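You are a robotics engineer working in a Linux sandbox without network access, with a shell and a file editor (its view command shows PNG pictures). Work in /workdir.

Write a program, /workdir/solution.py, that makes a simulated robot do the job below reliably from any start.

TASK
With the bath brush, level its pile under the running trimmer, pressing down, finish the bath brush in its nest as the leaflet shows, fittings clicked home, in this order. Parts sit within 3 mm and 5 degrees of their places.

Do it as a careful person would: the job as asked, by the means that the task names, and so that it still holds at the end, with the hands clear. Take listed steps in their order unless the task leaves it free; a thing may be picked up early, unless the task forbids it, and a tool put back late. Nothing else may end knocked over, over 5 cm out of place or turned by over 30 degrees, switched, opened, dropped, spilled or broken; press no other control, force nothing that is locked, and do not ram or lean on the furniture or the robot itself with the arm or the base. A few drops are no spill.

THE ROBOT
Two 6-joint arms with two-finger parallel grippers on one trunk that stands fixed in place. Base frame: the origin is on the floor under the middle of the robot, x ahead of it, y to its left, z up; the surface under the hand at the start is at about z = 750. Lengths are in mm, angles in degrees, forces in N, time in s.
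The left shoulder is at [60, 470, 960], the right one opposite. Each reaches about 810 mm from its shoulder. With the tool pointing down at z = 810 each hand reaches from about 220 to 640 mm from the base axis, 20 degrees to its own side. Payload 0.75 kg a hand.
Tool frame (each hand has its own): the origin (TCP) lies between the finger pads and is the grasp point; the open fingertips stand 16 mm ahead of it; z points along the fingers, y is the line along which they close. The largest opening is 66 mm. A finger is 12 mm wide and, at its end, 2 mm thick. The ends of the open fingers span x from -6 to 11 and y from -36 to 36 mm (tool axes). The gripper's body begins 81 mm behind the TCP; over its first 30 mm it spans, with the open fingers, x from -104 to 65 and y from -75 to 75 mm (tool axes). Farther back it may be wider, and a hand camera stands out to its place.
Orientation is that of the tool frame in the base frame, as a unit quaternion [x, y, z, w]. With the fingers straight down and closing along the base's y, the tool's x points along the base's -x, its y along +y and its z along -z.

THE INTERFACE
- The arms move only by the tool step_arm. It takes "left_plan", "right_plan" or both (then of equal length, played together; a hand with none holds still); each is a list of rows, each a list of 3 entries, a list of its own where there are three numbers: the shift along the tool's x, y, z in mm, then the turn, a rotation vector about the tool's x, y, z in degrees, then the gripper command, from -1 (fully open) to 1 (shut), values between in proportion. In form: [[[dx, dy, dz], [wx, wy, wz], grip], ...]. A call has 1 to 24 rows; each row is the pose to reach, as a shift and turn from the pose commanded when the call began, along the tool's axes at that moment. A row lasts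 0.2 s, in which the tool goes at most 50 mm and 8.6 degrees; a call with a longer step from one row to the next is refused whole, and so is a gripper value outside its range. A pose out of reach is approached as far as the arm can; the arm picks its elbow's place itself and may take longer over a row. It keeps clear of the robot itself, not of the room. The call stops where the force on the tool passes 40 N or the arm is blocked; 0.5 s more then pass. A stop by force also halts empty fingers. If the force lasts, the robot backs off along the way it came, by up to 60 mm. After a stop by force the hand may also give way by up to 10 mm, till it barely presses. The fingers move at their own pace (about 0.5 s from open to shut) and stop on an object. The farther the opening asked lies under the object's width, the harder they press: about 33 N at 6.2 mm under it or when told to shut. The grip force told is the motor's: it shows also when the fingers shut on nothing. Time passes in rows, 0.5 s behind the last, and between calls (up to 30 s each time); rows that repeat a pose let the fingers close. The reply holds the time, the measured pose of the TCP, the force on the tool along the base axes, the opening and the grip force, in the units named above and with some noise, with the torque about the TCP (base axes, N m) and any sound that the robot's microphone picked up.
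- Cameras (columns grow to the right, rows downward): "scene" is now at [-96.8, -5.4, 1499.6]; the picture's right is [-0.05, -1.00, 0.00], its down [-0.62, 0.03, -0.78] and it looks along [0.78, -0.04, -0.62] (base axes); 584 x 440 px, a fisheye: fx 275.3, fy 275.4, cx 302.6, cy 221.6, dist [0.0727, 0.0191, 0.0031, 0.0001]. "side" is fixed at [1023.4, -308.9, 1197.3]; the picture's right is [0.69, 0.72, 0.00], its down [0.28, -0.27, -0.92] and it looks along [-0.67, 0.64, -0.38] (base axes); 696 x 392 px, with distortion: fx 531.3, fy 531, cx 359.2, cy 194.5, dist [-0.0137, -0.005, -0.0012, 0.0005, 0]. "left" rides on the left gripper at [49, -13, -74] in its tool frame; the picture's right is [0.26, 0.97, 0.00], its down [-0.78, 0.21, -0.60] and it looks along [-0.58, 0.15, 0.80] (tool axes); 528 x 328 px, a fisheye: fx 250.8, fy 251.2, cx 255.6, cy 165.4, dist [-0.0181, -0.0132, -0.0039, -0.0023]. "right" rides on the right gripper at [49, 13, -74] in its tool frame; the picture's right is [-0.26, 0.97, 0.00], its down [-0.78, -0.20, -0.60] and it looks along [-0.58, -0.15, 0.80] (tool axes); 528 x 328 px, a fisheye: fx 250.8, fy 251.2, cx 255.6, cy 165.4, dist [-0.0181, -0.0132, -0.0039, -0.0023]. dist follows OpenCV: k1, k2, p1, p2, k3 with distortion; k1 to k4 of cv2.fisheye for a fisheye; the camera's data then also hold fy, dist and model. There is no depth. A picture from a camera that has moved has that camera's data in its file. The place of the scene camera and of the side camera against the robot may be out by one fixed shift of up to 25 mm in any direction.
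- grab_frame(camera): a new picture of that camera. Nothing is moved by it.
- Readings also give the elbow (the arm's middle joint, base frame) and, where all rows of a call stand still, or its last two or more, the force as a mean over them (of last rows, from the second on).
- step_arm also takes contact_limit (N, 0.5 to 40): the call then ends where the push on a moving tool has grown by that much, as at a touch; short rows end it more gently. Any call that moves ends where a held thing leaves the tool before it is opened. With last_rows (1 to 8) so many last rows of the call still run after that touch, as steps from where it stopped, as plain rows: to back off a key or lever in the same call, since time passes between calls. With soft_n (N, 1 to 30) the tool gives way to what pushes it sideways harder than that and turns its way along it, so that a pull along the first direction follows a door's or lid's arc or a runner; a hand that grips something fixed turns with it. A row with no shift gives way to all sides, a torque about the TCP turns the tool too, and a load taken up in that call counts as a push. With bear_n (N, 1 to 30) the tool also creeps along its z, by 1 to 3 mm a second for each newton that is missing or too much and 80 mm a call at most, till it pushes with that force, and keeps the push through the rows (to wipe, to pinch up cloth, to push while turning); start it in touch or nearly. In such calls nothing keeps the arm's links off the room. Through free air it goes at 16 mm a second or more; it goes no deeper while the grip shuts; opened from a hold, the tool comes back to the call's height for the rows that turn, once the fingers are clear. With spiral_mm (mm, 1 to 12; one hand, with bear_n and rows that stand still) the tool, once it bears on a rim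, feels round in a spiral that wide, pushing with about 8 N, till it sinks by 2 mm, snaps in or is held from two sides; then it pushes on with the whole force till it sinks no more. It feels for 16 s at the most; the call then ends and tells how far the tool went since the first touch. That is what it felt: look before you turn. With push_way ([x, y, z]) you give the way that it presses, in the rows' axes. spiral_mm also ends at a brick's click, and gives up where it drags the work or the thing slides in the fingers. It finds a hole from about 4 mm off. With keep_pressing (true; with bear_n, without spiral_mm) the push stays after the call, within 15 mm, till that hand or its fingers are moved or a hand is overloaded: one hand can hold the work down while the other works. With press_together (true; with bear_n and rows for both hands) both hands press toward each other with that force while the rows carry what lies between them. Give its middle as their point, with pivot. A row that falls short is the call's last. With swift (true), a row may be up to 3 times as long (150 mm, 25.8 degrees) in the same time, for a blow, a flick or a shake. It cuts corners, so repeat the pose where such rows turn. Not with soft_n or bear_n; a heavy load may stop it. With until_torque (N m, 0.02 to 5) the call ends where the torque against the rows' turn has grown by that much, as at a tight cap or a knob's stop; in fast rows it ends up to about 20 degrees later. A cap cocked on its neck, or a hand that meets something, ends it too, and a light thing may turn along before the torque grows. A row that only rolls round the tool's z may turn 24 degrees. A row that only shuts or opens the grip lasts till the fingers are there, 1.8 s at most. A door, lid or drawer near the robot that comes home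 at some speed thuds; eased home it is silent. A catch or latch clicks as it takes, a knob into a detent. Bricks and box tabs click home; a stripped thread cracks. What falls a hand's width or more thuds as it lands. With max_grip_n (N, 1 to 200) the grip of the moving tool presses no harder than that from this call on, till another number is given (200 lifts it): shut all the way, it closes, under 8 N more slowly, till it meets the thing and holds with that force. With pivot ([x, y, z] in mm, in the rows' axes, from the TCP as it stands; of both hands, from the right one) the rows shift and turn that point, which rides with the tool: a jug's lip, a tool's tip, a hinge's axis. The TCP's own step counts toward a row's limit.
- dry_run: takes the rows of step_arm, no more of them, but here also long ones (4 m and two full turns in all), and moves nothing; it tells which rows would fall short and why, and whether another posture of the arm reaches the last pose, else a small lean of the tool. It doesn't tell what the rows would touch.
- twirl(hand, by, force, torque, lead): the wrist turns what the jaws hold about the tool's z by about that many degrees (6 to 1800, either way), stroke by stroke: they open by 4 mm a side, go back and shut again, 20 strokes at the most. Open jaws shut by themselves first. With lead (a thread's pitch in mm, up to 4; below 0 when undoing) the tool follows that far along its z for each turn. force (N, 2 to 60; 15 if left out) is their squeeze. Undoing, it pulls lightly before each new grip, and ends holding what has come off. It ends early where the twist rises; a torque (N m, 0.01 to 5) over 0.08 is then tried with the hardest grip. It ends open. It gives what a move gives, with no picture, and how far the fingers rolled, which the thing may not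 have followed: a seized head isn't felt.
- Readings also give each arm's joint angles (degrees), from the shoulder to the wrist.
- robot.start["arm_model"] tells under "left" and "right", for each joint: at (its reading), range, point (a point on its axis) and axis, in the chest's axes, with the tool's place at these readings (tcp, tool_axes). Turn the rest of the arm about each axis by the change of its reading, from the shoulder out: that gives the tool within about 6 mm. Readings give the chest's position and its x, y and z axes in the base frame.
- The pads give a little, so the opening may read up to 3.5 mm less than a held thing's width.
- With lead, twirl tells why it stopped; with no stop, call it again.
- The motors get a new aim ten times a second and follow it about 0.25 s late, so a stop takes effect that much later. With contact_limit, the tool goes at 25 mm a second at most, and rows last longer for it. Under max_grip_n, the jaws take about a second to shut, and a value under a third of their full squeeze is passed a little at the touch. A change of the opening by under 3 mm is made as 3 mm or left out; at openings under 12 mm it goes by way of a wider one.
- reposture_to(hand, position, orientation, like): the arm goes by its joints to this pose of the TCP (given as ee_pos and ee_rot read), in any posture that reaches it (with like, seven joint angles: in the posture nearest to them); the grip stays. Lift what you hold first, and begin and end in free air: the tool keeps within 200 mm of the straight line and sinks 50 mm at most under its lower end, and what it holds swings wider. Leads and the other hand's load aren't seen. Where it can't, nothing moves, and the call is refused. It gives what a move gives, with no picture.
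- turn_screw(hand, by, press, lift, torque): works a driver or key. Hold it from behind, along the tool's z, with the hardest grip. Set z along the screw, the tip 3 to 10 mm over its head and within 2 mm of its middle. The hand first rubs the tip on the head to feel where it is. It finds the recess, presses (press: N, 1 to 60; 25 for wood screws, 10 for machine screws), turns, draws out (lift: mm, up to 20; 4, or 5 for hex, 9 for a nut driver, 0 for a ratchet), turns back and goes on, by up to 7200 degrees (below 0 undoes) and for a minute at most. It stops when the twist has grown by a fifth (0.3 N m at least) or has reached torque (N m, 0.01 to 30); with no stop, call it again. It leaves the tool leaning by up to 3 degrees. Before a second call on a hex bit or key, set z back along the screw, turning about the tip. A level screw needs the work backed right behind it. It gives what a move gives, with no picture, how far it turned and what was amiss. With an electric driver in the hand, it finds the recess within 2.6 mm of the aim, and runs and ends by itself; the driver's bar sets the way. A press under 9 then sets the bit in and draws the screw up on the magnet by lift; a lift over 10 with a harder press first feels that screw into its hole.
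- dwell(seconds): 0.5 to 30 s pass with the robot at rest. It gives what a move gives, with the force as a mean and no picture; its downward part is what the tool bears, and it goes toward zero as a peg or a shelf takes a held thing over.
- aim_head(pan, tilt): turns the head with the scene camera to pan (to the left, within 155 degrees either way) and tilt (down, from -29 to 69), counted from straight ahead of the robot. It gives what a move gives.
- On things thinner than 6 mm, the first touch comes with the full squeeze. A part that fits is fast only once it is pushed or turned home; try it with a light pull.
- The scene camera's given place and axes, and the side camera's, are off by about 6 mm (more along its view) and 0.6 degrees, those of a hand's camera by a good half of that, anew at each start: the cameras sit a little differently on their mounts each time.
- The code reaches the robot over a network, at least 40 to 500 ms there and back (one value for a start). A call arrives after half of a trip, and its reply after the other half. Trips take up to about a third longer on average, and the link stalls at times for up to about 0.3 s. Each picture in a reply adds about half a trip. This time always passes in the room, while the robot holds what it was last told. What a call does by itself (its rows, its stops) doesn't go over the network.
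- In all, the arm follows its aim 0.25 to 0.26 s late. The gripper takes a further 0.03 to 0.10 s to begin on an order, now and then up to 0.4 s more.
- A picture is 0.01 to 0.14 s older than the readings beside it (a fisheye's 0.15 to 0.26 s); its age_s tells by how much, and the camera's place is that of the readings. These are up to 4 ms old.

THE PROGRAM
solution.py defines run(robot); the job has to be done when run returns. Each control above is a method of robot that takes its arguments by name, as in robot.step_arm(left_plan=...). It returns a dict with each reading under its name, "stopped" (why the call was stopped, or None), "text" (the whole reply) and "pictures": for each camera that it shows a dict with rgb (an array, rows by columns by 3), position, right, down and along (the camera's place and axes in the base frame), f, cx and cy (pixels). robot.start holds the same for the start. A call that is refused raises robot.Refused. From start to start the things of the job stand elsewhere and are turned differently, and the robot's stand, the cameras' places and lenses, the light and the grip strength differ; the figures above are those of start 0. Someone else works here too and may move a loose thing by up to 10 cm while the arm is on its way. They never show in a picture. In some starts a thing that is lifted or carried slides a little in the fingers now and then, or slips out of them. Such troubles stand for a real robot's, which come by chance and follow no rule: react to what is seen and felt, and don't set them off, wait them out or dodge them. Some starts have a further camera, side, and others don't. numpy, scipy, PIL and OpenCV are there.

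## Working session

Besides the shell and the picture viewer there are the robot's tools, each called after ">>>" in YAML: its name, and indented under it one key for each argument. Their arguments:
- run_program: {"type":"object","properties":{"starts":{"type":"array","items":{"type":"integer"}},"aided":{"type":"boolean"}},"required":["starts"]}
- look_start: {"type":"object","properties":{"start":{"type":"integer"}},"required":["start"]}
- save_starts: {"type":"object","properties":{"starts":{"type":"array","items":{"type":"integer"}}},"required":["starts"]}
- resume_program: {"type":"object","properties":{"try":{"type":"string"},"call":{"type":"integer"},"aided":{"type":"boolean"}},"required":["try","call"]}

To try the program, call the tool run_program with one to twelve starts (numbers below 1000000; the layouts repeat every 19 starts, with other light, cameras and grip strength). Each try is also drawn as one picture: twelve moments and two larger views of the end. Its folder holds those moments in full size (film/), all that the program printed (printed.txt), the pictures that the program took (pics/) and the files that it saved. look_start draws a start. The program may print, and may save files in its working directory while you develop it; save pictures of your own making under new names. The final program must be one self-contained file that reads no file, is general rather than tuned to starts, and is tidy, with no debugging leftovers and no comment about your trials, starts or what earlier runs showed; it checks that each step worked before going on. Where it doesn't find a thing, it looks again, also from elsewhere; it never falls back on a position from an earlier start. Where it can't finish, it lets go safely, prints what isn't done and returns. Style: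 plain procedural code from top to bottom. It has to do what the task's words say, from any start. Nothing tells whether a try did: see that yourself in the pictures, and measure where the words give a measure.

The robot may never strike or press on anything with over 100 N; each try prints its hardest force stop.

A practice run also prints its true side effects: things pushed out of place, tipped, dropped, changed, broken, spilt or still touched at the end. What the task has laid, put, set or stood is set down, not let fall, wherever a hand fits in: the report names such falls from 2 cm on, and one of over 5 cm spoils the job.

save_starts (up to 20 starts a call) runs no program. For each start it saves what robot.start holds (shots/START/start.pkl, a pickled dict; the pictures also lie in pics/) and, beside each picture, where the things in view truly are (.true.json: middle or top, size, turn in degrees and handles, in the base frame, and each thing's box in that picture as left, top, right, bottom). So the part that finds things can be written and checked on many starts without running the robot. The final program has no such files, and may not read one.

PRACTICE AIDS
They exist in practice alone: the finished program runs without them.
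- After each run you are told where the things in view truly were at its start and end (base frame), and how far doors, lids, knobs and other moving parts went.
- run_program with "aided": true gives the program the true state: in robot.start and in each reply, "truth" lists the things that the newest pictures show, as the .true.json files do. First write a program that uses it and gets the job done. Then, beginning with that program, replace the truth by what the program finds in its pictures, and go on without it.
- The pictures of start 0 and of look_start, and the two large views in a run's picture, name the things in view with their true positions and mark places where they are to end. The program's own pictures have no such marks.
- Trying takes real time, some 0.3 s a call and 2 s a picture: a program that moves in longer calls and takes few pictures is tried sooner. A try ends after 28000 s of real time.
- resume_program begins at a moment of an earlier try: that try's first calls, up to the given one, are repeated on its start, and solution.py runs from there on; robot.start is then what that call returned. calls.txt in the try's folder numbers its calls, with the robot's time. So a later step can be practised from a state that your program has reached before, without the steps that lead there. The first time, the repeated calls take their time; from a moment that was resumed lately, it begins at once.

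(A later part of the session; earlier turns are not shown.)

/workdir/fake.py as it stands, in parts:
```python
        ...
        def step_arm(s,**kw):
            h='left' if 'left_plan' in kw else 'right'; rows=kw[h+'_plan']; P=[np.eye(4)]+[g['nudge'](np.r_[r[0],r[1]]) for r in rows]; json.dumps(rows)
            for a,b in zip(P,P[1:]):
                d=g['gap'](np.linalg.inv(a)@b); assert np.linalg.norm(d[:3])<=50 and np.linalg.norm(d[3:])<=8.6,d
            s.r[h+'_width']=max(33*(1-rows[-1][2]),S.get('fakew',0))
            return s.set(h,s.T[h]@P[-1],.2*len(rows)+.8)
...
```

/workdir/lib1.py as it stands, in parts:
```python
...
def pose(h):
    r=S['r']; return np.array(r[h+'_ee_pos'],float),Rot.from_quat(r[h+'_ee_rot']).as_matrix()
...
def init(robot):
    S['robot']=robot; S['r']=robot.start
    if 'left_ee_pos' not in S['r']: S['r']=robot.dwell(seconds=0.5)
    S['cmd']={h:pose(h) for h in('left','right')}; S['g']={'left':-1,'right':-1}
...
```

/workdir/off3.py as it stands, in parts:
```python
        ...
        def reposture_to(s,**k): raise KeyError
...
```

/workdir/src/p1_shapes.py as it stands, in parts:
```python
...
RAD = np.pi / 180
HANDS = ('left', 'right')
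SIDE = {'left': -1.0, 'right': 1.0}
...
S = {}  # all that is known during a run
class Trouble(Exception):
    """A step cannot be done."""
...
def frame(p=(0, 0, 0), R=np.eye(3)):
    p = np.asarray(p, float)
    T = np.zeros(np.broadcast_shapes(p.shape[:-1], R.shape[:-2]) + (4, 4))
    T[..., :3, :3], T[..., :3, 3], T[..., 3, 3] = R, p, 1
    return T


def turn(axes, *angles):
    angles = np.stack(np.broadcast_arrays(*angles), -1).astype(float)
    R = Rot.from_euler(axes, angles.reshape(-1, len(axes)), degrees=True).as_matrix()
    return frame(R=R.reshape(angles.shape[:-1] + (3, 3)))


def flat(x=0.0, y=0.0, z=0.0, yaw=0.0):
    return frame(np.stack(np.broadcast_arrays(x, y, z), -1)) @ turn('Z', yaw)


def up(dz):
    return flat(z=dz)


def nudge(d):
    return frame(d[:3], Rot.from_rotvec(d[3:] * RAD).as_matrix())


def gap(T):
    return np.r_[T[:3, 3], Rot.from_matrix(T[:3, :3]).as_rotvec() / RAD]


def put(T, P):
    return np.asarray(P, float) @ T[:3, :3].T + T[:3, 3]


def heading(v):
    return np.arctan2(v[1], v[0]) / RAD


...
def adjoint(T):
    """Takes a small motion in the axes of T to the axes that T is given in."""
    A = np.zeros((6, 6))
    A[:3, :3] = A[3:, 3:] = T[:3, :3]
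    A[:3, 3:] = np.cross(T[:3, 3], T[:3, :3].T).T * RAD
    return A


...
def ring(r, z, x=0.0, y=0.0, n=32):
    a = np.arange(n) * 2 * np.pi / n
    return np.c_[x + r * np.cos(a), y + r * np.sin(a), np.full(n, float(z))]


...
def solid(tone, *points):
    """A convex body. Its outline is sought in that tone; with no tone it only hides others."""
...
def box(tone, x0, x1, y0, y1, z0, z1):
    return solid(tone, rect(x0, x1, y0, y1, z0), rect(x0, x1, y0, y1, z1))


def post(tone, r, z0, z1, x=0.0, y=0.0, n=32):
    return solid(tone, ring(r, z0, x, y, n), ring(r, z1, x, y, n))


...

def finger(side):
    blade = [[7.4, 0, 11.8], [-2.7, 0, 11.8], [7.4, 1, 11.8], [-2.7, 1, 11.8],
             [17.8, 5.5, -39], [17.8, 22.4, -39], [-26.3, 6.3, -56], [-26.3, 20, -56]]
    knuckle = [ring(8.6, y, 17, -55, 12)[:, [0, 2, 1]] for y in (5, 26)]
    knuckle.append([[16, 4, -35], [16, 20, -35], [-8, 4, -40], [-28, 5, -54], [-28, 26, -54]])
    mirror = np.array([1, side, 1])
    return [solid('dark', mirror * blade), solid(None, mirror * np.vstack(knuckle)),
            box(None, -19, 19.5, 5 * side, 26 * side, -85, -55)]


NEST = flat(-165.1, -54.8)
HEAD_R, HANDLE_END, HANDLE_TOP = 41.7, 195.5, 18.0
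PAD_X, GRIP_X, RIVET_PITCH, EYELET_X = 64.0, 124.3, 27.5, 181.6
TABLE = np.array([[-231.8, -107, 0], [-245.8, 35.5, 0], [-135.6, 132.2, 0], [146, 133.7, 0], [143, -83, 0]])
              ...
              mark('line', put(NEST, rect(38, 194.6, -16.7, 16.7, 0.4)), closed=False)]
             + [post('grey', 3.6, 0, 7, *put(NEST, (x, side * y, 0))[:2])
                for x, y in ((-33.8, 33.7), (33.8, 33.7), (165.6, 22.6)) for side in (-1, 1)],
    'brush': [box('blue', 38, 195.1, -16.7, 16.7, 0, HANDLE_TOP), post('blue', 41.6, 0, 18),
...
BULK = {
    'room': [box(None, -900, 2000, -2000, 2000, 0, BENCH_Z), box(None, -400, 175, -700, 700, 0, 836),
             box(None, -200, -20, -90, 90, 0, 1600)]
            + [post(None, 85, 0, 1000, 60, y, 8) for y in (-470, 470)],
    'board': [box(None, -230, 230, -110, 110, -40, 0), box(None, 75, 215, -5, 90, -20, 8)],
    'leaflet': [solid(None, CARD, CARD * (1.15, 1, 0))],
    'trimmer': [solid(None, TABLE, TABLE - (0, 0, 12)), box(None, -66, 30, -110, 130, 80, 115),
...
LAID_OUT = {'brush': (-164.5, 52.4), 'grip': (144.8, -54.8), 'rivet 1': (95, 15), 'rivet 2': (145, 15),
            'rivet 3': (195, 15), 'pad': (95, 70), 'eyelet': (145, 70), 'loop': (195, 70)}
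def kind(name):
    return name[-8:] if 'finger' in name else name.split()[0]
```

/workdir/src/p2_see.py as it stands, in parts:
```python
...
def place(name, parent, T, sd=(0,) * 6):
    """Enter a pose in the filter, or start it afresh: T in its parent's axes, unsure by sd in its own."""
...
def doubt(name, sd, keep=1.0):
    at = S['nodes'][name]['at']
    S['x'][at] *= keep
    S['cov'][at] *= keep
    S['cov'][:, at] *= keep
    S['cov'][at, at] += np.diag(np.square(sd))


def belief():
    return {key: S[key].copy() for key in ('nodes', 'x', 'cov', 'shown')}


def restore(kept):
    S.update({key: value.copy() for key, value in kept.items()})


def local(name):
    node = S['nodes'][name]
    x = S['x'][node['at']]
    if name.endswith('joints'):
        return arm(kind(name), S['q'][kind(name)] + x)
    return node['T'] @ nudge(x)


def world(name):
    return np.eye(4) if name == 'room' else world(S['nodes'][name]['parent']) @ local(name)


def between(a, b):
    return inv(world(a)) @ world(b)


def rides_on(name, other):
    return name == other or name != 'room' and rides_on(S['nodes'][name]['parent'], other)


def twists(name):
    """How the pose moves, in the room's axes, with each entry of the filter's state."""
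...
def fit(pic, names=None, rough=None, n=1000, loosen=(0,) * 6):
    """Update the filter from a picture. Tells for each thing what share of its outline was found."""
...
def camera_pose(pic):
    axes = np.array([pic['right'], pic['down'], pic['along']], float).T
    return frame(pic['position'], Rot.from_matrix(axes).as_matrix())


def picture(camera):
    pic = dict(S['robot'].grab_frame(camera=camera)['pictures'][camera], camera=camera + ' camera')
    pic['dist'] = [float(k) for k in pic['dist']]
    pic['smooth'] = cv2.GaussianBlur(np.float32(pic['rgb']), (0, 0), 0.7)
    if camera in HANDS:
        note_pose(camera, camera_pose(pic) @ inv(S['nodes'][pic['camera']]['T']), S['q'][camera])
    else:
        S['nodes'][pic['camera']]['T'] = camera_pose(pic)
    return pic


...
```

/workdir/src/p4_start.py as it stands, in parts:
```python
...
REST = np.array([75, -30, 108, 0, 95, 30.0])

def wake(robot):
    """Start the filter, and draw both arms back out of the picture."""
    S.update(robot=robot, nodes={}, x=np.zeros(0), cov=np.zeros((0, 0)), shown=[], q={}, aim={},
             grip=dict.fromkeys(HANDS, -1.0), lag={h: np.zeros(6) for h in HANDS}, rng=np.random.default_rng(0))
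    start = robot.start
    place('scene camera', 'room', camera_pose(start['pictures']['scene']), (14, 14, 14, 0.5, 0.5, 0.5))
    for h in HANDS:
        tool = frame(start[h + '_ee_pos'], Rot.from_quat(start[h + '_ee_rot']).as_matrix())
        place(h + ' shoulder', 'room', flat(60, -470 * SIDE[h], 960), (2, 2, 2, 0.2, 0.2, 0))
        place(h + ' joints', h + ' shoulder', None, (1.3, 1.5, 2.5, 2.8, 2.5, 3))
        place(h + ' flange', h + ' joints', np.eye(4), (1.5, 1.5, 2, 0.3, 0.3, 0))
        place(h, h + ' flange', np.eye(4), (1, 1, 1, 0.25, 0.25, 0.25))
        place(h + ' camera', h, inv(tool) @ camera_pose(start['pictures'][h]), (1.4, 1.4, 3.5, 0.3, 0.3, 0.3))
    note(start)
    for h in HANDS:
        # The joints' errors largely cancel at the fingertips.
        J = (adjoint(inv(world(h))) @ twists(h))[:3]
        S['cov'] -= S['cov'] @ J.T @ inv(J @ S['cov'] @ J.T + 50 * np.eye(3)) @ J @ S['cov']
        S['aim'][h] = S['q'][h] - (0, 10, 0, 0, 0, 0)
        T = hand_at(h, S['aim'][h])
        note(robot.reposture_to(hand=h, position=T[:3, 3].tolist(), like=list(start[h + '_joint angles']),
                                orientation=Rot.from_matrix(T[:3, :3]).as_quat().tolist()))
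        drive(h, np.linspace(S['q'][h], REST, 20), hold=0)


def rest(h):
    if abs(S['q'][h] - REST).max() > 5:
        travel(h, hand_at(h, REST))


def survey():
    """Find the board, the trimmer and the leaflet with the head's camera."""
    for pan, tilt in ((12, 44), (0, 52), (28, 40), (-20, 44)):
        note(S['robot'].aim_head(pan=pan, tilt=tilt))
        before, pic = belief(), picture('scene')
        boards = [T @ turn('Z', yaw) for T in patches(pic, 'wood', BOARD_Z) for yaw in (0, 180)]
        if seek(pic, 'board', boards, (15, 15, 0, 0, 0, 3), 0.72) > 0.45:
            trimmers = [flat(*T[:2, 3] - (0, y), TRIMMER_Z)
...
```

```bash
cd /workdir && cp -r src src_v1 && python - <<'EOF'
import re
def sub(f,a,b,n=1):
    s=open(f).read(); assert s.count(a)>=1,(f,a); open(f,'w').write(s.replace(a,b) if n==0 else s.replace(a,b,n))
f='src/p1_shapes.py'
s=open(f).read()
i=s.index('def finger(side):'); j=s.index('NEST = flat')
s=s[:i]+'''def finger(side):
    """A finger, from the middle of its tip's inner edge."""
    blade = [[5.05, 0, 0], [-5.05, 0, 0], [5.05, 1, 0], [-5.05, 1, 0],
             [15.45, 5.5, -50.8], [15.45, 22.4, -50.8], [-28.65, 6.3, -67.8], [-28.65, 20, -67.8]]
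    knuckle = [ring(8.6, y, 14.7, -66.8, 12)[:, [0, 2, 1]] for y in (5, 26)]
    knuckle.append([[13.7, 4, -47], [13.7, 20, -47], [-10, 4, -52], [-30.4, 5, -66], [-30.4, 26, -66]])
    mirror = np.array([1, side, 1])
    return [solid('dark', mirror * blade), solid(None, mirror * np.vstack(knuckle)),
            box(None, -21, 17, 5 * side, 26 * side, -97, -67)]


'''+s[j:]
s=s.replace("HEAD_R, HANDLE_END, HANDLE_TOP = 41.7, 195.5, 18.0\n","PINS = put(NEST, [(x, side * y, 0) for x, y in ((-33.8, 33.7), (33.8, 33.7), (165.6, 22.6)) for side in (-1, 1)])\nHANDLE_END, HANDLE_TOP = 195.5, 18.0\n")
s=s.replace("""             + [post('grey', 3.6, 0, 7, *put(NEST, (x, side * y, 0))[:2])
                for x, y in ((-33.8, 33.7), (33.8, 33.7), (165.6, 22.6)) for side in (-1, 1)],""","""             + [post('grey', 3.6, 0, 7, x, y) for x, y, _ in PINS],""")
s=s.replace("""box(None, 75, 215, -5, 90, -20, 8)],""","""box(None, 75, 215, -5, 90, -20, 8)]
             + [post(None, 4, -20, 7, x, y, 8) for x, y, _ in PINS],""")
open(f,'w').write(s)
EOF
cat > src/p3_move.py <<'EOF'
# ---------------------------------------------------------------- the arms

UPPER, FORE, WRIST, KINK = 305.85, 300.0, 199.7, 11.23
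LOW = np.array([-170, -95, 22, -80, -60, -165.0])
HIGH = np.array([170, 70, 160, 80, 122, 165.0])
STIFF = np.array([43, 265, 227, 10.6, 37, 10.4]) * 1000 * RAD  # N mm for each degree off the command
STICK = np.array([0.32, 0.6, 0.52, 0.15, 0.13, 0.25])  # degrees that friction holds a joint back
TIPS = np.array([4.7, 0, 13.6])  # from the TCP to the middle of the fingertips, the origin of a hand


def arm(h, q):
    """The tool in the axes of the shoulder, for one set of joint angles or many."""
    q, s = np.moveaxis(q, -1, 0), SIDE[h]
    return (turn('ZY', s * q[0], q[1] + KINK) @ up(UPPER) @ turn('Y', q[2] - KINK) @ up(FORE)
            @ turn('ZYZ', s * q[3], q[4], s * q[5]) @ up(WRIST))


def jacobian(h, q):
    return np.array([gap(T) for T in inv(arm(h, q)) @ arm(h, q + np.eye(6) / 100)]).T * 100


def misreading(h):
    return S['x'][S['nodes'][h + ' joints']['at']]


def hand_at(h, q):
    """Where the hand truly is when its joints read q."""
    return world(h + ' shoulder') @ arm(h, q + misreading(h)) @ between(h + ' joints', h)


def joints_for(h, T):
    """What the joints have to read for the hand to be truly at T (one pose or many)."""
    T = inv(world(h + ' shoulder')) @ T @ between(h, h + ' joints')
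    x, y, z = np.moveaxis(T[..., :3, 3] - WRIST * T[..., :3, 2], -1, 0)
    d = np.clip(np.sqrt(x * x + y * y + z * z), 10, UPPER + FORE - 1.5)
    waist, slope = heading((x, y)), heading((z, np.hypot(x, y)))
    u = np.arccos((UPPER ** 2 + d * d - FORE ** 2) / (2 * UPPER * d)) / RAD
    f = np.arccos((FORE ** 2 + d * d - UPPER ** 2) / (2 * FORE * d)) / RAD
    M, s = inv(turn('ZY', waist, slope + f)) @ T, SIDE[h]
    # A nearly straight wrist does not swing sideways; the waist makes up for that.
    a, b = M[..., 0, 2], M[..., 1, 2]
    roll = heading((a * a + 0.03 * np.exp(-25 * a * a), a * b))
    M = turn('Z', -roll) @ M
    waist = waist + heading((norm(T[..., :2, 3], axis=-1), WRIST * M[..., 1, 2]))
    q = [s * waist, slope - u - KINK, u + f + KINK, s * roll,
         heading((M[..., 2, 2], M[..., 0, 2])), s * heading((M[..., 1, 1], M[..., 1, 0]))]
    return np.stack(q, -1) - misreading(h)


def strain(q):
    """By how many degrees the joints lie outside their working range."""
    return (np.maximum(LOW - q, 0) + np.maximum(q - HIGH, 0)).sum(-1)


def shortfall(h, q, T):
    """By how much the joint angles q miss the pose T or their working range."""
    return strain(q) + norm((hand_at(h, q) - T)[..., :3, :] * (20, 20, 20, 1), axis=(-2, -1))


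def give(h, q, force, point=TIPS):
    """How far the joints yield to a force (room axes) at a point of the tool."""
    f = arm(h, q + misreading(h))[:3, :3].T @ force
    return np.r_[f / RAD, np.cross(point, f)] @ jacobian(h, q + misreading(h)) / STIFF


def poised(h, q):
    """The command under which the joints rest at q, bent by the weight of the arm and its load."""
    upper, fore = np.sin((q[1] + KINK) * RAD), np.sin((q[1] + q[2]) * RAD)
    sag = np.array([0, 0.85 * upper + 0.25 * fore, 0.3 * fore, 0, 0, 0]) + give(h, q, (0, 0, -3), (-15, 0, -90))
    if held(h) == 'brush':
        sag += give(h, q, (0, 0, -1.2), put(between(h + ' joints', 'brush'), (55, 0, 10)))
    return q - sag - S['lag'][h]


def note_pose(h, T, q):
    """Take over a reading of the tool's pose; it is finer than the joints' own readings q."""
    J, w = jacobian(h, q), np.array([1, 1, 1, 0.3, 0.3, 0.3])
    miss = gap(inv(S['nodes'][h + ' shoulder']['T'] @ arm(h, q)) @ T)
    q = q + np.linalg.solve(J.T * w @ J + 0.02 * np.eye(6), J.T * w @ miss)
    keep = np.exp(-norm(q - S['q'].get(h, q)) / 60 - 0.01)
    doubt(h, np.sqrt(1 - keep ** 2) * np.array([1, 1, 1, 0.25, 0.25, 0.25]), keep)
    S['q'][h] = q


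def note(reply):
    S['reply'] = reply
    heard = reply['text'].partition('heard')[2].partition('\n')[0]
    S['clicked'] |= 'snap' in heard or 'click' in heard
    for h in HANDS:
        T = frame(reply[h + '_ee_pos'], Rot.from_quat(reply[h + '_ee_rot']).as_matrix())
        note_pose(h, T, np.delete(reply[h + '_joint angles'], 2))
        for sign, side in (('-', -1), ('+', 1)):
            place(f'{h} finger {sign}', h, flat(y=side * width(h) / 2), (0.1, 0.4, 0.1, 0.2, 0.1, 0.1))


def width(h):
    return S['reply'][h + '_width']


def held(h):
    return next((name for name in LAID_OUT if S['nodes'].get(name, {}).get('parent') == h), None)


def play(h, commands, **options):
    """Send joint commands, one for each row. False if the arm was stopped."""
    aims = [S['aim'][h]]
    for q in commands:
        step = gap(inv(arm(h, aims[-1])) @ arm(h, q))
        aims += list(np.linspace(aims[-1], q, 2 + int(max(norm(step[:3]) / 48, norm(step[3:]) / 8.3)))[1:])
    for i in range(0, len(aims) - 1, 24):
        poses = arm(h, np.array(aims[i:i + 25]))
        rows = [[d[:3].tolist(), d[3:].tolist(), S['grip'][h]] for d in map(gap, inv(poses[0]) @ poses[1:])]
        note(S['robot'].step_arm(**{h + '_plan': rows}, **options))
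        if S['reply']['stopped'] or 'out of reach' in S['reply']['text'] or 'bear_n' in options:
            S['aim'][h] = S['q'][h]
            S['adrift'].add(h)
            return False
    S['aim'][h] = aims[-1]
    return True


def anchor(h):
    """Rows count from the last command, which a stop changes: set it anew, in free air."""
    if h in S['adrift']:
        S['adrift'].remove(h)
        S['aim'][h] = poised(h, S['q'][h])
        T = S['nodes'][h + ' shoulder']['T'] @ arm(h, S['aim'][h])
        note(S['robot'].reposture_to(hand=h, position=T[:3, 3].tolist(), like=list(S['reply'][h + '_joint angles']),
                                     orientation=Rot.from_matrix(T[:3, :3]).as_quat().tolist()))


def paced(h, path, speed):
    """A joint path cut into rows that start and end softly; speed is a share of the fastest."""
    T = arm(h, path)
    turned = Rot.from_matrix((inv(T[:-1]) @ T[1:])[:, :3, :3]).magnitude() / RAD
    step = np.max([norm(np.diff(T[:, :3, 3], axis=0), axis=1) / 42, turned / 7.5,
                   abs(np.diff(path, axis=0)).max(1) / 9], axis=0)
    done = np.r_[0, np.cumsum(step / speed + 1e-6)]
    pace = np.ones(1) if done[-1] < 0.5 else np.r_[0.5, np.ones(int(done[-1] - 0.25)), 0.55, 0.2]
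    at = np.cumsum(pace) / pace.sum() * done[-1]
    return np.stack([np.interp(at, done, joint) for joint in path.T], 1)


def drive(h, path, speed=1.0, push=(0, 0, 0), learn=0.0):
    """Make the joints read along the path, while the fingertips push with a force (room axes).

    In free air, the share learn of the miss goes to correct later commands.
    """
    last, way, commands = S['q'][h], np.zeros(6), []
    rows = paced(h, np.vstack([last, path]), speed)
    S['lag'][h] *= np.exp(-abs(rows[-1] - last) / 80)
    for q in rows:
        moved = abs(q - last) > 0.05
        way, last = np.where(moved, np.sign(q - last), way), np.where(moved, q, last)
        commands.append(poised(h, q) + STICK * way + give(h, q, push))
    free = play(h, commands + commands[-1:])
    if free:
        S['lag'][h] += learn * np.clip(S['q'][h] - rows[-1], -0.8, 0.8) * abs(way)
    return free


def press(h, q, force):
    """Bear down on what the hand touches when its joints read q."""
    load = give(h, q, (0, 0, -force))
    aim = poised(h, q) + load + STICK * np.tanh(load / 0.3)
    return play(h, np.linspace(S['aim'][h], aim, 4)[[1, 2, 3, 3]])


def line(h, *poses):
    """The joint path that takes the hand straight from pose to pose."""
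    start, steps = world(h), []
    for T in poses:
        steps += [start @ nudge(gap(inv(start) @ T) * t) for t in np.linspace(0.1, 1, 10)]
        start = T
    path = joints_for(h, np.array(steps))
    if shortfall(h, path, np.array(steps)).max() > strain(S['q'][h]) + 20:
        raise Trouble(f'the {h} arm cannot reach')
    return path


def settle(h, T, within, tries=3):
    """Correct the hand till it stands at T."""
    for _ in range(tries):
        path = line(h, T)
        miss = gap(inv(hand_at(h, path[-1])) @ world(h))
        if norm(miss * (1, 1, 1, 0.4, 0.4, 0.6)) < within or not drive(h, path, 0.3, learn=0.3):
            break


def lift(h, by):
    drive(h, line(h, up(by) @ world(h)), 0.4)
    anchor(h)


def jaws(h, opening):
    """Open or shut the fingers, with no push left on the arm."""
    S['grip'][h] = float(np.clip(1 - opening / 33, -1, 1))
    play(h, [poised(h, S['q'][h])] * 3)


# ---------------------------------------------------------------- keeping clear

FINGER_BALLS = np.array([[2.5, 1, -3, 3], [-2.5, 1, -3, 3], [4, 3, -13, 4], [-5, 3, -13, 4], [5, 7, -25, 6],
                         [-8, 6, -25, 6], [6, 11, -39, 8], [-11, 9, -39, 8], [8, 15, -56, 12], [-15, 13, -56, 11],
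                         [11, 15, -70, 13], [-17, 15, -70, 13], [-2, 15, -87, 20]])
BODY_BALLS = np.array([[-4, y, -110, 23] for y in (-58, -30, 0, 30, 58)] + [[-4, 0, z, 36] for z in (-143, -178, -213)]
                      + [[-87, 0, -117, 31], [-54, 0, -138, 22]], float)
PART_BALLS = {'brush': [[x, y, z, 14] for z in (14, 33) for x, y, _ in ring(31, 0, n=8)]
                       + [[x, y, 9, 9] for x in range(57, 196, 26) for y in (-8, 8)],
              'grip': [[x, y, 5.5, 5.5] for x in (-36, 0, 36) for y in (-7, 7)]}


def obstacles(without=None, above=0):
    """The faces of all bulk in the room that reaches above a level, ten for each body."""
    bodies = []
    for name in ['room'] + S['shown']:
        if name != without and not any(rides_on(name, h) for h in HANDS):
            T = world(name)
            bodies += [np.resize(part['planes'], (10, 4)) @ inv(T) for part in BULK[kind(name)]
                       if put(T, part['v'])[:, 2].max() > above]
    return np.float32(bodies).transpose(1, 0, 2)


def hand_balls(h, opening, name=None, T=None):
    """Balls (x, y, z, radius) that fill the hand, and the part that it holds at T."""
    one = FINGER_BALLS + (0, opening / 2, 0, 0)
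    balls = [BODY_BALLS, one, one * (1, -1, 1, 1), [[44, 13 * SIDE[h], -88, 22]]]
    if name:
        part = np.array(PART_BALLS.get(name, [[0, 0, 4, 4]]), float)
        balls.append(np.c_[put(T, part[:, :3]), part[:, 3]])
    return np.vstack(balls)


def room_round(T, balls, faces):
    """The least room round the balls, for each of many poses."""
    P = np.float32((T @ np.c_[balls[:, :3], np.ones(len(balls))].T).transpose(1, 0, 2).reshape(4, -1))
    outside = faces[0] @ P
    for face in faces[1:]:
        np.maximum(outside, face @ P, out=outside)
    return (outside.min(0).reshape(len(T), -1) - balls[:, 3]).min(1)


def clearance(h, q, balls, faces):
    """The least room round the hand and the forearm, for each of many sets of joint angles."""
    waist, shoulder, elbow = (q + misreading(h)).T[:3]
    forearm = (world(h + ' shoulder') @ turn('ZY', SIDE[h] * waist, shoulder + KINK) @ up(UPPER)
               @ turn('Y', elbow - KINK))
    along = np.array([[0, 0, z, 25 if z else 34] for z in range(0, 300, 30)])
    return np.minimum(room_round(hand_at(h, q), balls, faces), room_round(forearm, along, faces))


def route(h, start, goal):
    """A joint path, bent as far as is needed to keep clear of the room."""
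    name, t = held(h), np.linspace(0, 1, 25)
    opening = max(width(h), 33 * (1 - S['grip'][h]))
    balls, faces = hand_balls(h, opening, name, name and local(name)), obstacles()
    straight = np.linspace(start, goal, len(t))
    waves = np.sin(np.pi * np.outer(t, (1, 2, 3))) / (1, 2, 3)
    ends = clearance(h, straight[[0, -1]], balls, faces)
    climb = min(150, norm(goal - start))
    wanted = np.minimum(25, np.minimum(ends[0] + climb * t, ends[1] + climb * (1 - t)) - 2)
    bends = np.zeros((1, 3, 6))
    for k in range(20):
        paths = straight + waves @ bends
        short = np.maximum(wanted - clearance(h, paths.reshape(-1, 6), balls, faces).reshape(-1, len(t)), 0)
        cost = norm(np.diff(paths, axis=1), axis=2).sum(1) + (short ** 2).sum(1) / 3 + 10 * strain(paths).sum(1)
        order = np.argsort(cost)[:5]
        if short[order[0]].max() < 5 and (k == 0 or k > 4):
            break
        fresh = S['rng'].normal(size=(45, 3, 6)) * (1, 1, 1, 0, 1, 0.5) * (2 + climb / 12) * 0.88 ** k
        bends = np.vstack([bends[order], S['rng'].choice(bends[order], 45) + fresh])
    if (wanted - short[order[0]]).min() < min(3, ends.min() - 5):
        raise Trouble(f'no free way for the {h} arm')
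    return paths[order[0]]


def travel(h, T, speed=1.0):
    """Go to a pose through free air."""
    goal = joints_for(h, T)
    if shortfall(h, goal, T) > 20:
        raise Trouble(f'the {h} arm cannot reach')
    anchor(h)
    if not drive(h, route(h, S['q'][h], goal), speed, learn=0.3):
        raise Trouble(f'the {h} arm was stopped on its way')


EOF
python - <<'EOF'
f='/workdir/src/p4_start.py'
s=open(f).read()
i=s.index('def wake(robot):'); j=s.index('def rest(h):')
s=s[:i]+'''def wake(robot):
    """Start the filter, draw both arms back, and learn how the hands' cameras see the fingers."""
    S.update(robot=robot, nodes={}, x=np.zeros(0), cov=np.zeros((0, 0)), shown=[], q={}, aim={}, adrift=set(HANDS),
             grip=dict.fromkeys(HANDS, -1.0), lag={h: np.zeros(6) for h in HANDS}, clicked=False,
             rng=np.random.default_rng(0))
    start = robot.start
    place('scene camera', 'room', camera_pose(start['pictures']['scene']), (14, 14, 14, 0.5, 0.5, 0.5))
    for h in HANDS:
        hand = frame(start[h + '_ee_pos'], Rot.from_quat(start[h + '_ee_rot']).as_matrix()) @ frame(TIPS)
        place(h + ' shoulder', 'room', flat(60, -470 * SIDE[h], 960), (2, 2, 2, 0.2, 0.2, 0))
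        place(h + ' joints', h + ' shoulder', None, (1.3, 1.5, 2.5, 2.8, 2.5, 3))
        place(h + ' flange', h + ' joints', frame(TIPS), (1.2, 1.2, 1.5, 0.3, 0.3, 0))
        place(h, h + ' flange', np.eye(4), (1, 1, 1, 0.25, 0.25, 0.25))
        place(h + ' camera', h, inv(hand) @ camera_pose(start['pictures'][h]), (2.3, 2.3, 4.8, 0.3, 0.3, 0.3))
    note(start)
    for h in HANDS:
        # The joints' errors largely cancel at the fingertips.
        J = (adjoint(inv(world(h))) @ twists(h))[:3]
        S['cov'] -= S['cov'] @ J.T @ inv(J @ S['cov'] @ J.T + 50 * np.eye(3)) @ J @ S['cov']
        seen = see_fingers(h, 0.72)
        anchor(h)
        drive(h, np.linspace(S['q'][h] - (0, 10, 0, 0, 0, 0), REST, 20))
        if not (seen or see_fingers(h, 0.6) or see_fingers(h, 0.3)):
            raise Trouble(f'the {h} camera does not show the fingers')


def see_fingers(h, enough):
    pic = picture(h)
    before = belief()
    if min(fit(pic, [h + ' finger -', h + ' finger +'], h, 2000).values()) < enough:
        restore(before)
        return False
    doubt(h + ' camera', (0.3, 0.3, 1, 0, 0, 0))
    return True


'''+s[j:]
open(f,'w').write(s)
f='/workdir/src/p2_see.py'
s=open(f).read()
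s=s.replace("camera_pose(pic) @ inv(S['nodes'][pic['camera']]['T']), S['q'][camera])","camera_pose(pic) @ inv(frame(TIPS) @ S['nodes'][pic['camera']]['T']), S['q'][camera])")
open(f,'w').write(s)
import pickle
st=pickle.load(open('/workdir/shots/0/start.pkl','rb')); print([k for k in st]); print([ (j['range']) for j in st['arm_model']['left']['joints']] if 'joints' in st['arm_model']['left'] else st['arm_model']['left'])
for s in range(19):
    st=pickle.load(open(f'/workdir/shots/{s}/start.pkl','rb')); print(s,st['left_ee_pos'],st['right_ee_pos'],'side' in st['pictures'])
EOF
```

```text
['stopped', 'text', 'clock', 'left_ee_pos', 'left_ee_rot', 'left_ft_force', 'left_moment', 'left_width', 'left_finger_force', 'left_joint angles', 'left_elbow', 'right_ee_pos', 'right_ee_rot', 'right_ft_force', 'right_moment', 'right_width', 'right_finger_force', 'right_joint angles', 'right_elbow', 'chest position', 'chest axes', 'head pan, tilt', 'pictures', 'arm_model']
{'at': [33.28, -4.13, 0.0, 103.79, -0.05, 81.51, 33.16], 'range': [[-175.0, 175.0], [-104.0, 70.0], [0.0, 0.0], [2.0, 178.0], [-175.0, 175.0], [-105.0, 126.0], [-175.0, 175.0]], 'point': [[60.0, 470.0, -48.0], [60.0, 470.0, 0.0], [60.0, 470.0, 0.0], [91.6, 449.3, 303.5], [256.4, 341.1, 269.9], [338.9, 287.0, 253.1], [337.1, 288.3, 148.4]], 'axis': [[0.0, 0.0, -1.0], [0.5487, 0.836, 0.0], [0.0, 0.0, 0.0], [0.5487, 0.836, 0.0], [-0.8242, 0.5409, 0.1679], [0.5488, 0.836, 0.0009], [0.0167, -0.012, 0.9998]], 'slides': [False, False, False, False, False, False, False], 'tcp': [335.6, 289.4, 53.4], 'tool_axes': [[-0.9999, 0.0014, 0.016], [0.0016, 0.9999, 0.012], [-0.0159, 0.012, -0.9998]]}
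0 [335.5, 289.5, 1013.4] [346.4, -56.7, 960.6] True
1 [310.6, 170.5, 1075.0] [329.3, -126.3, 1017.7] True
2 [338.2, 103.8, 1027.7] [304.9, -179.7, 1065.8] True
3 [371.4, 191.1, 985.8] [393.7, -198.6, 982.2] True
4 [364.4, 203.5, 1010.3] [342.4, -82.3, 1011.6] True
5 [344.1, 76.8, 1015.8] [406.1, -372.0, 1073.8] True
6 [317.5, 156.2, 1062.9] [317.8, -154.6, 1019.6] True
7 [276.0, 87.6, 1066.8] [310.0, -169.9, 1080.0] True
8 [332.9, 119.6, 1041.4] [355.8, -218.9, 1057.4] True
9 [337.2, 248.5, 1047.7] [343.2, -76.8, 1021.2] True
10 [339.6, 97.3, 999.1] [342.1, -240.3, 1021.3] True
11 [429.9, 237.9, 993.5] [270.8, -102.1, 1075.4] True
12 [340.9, 92.6, 1021.4] [297.1, -192.7, 1088.1] True
13 [351.4, 227.2, 1034.6] [342.9, -79.3, 1022.9] True
14 [348.4, 55.1, 1016.7] [443.8, -394.3, 1043.0] True
15 [295.6, 369.7, 1024.6] [350.5, 10.6, 960.3] True
16 [260.9, 126.7, 1078.9] [322.8, -142.5, 1055.7] True
17 [325.2, 138.7, 1013.3] [326.7, -133.8, 1013.1] True
18 [337.2, 248.4, 1066.9] [279.1, -71.1, 1060.3] True
```

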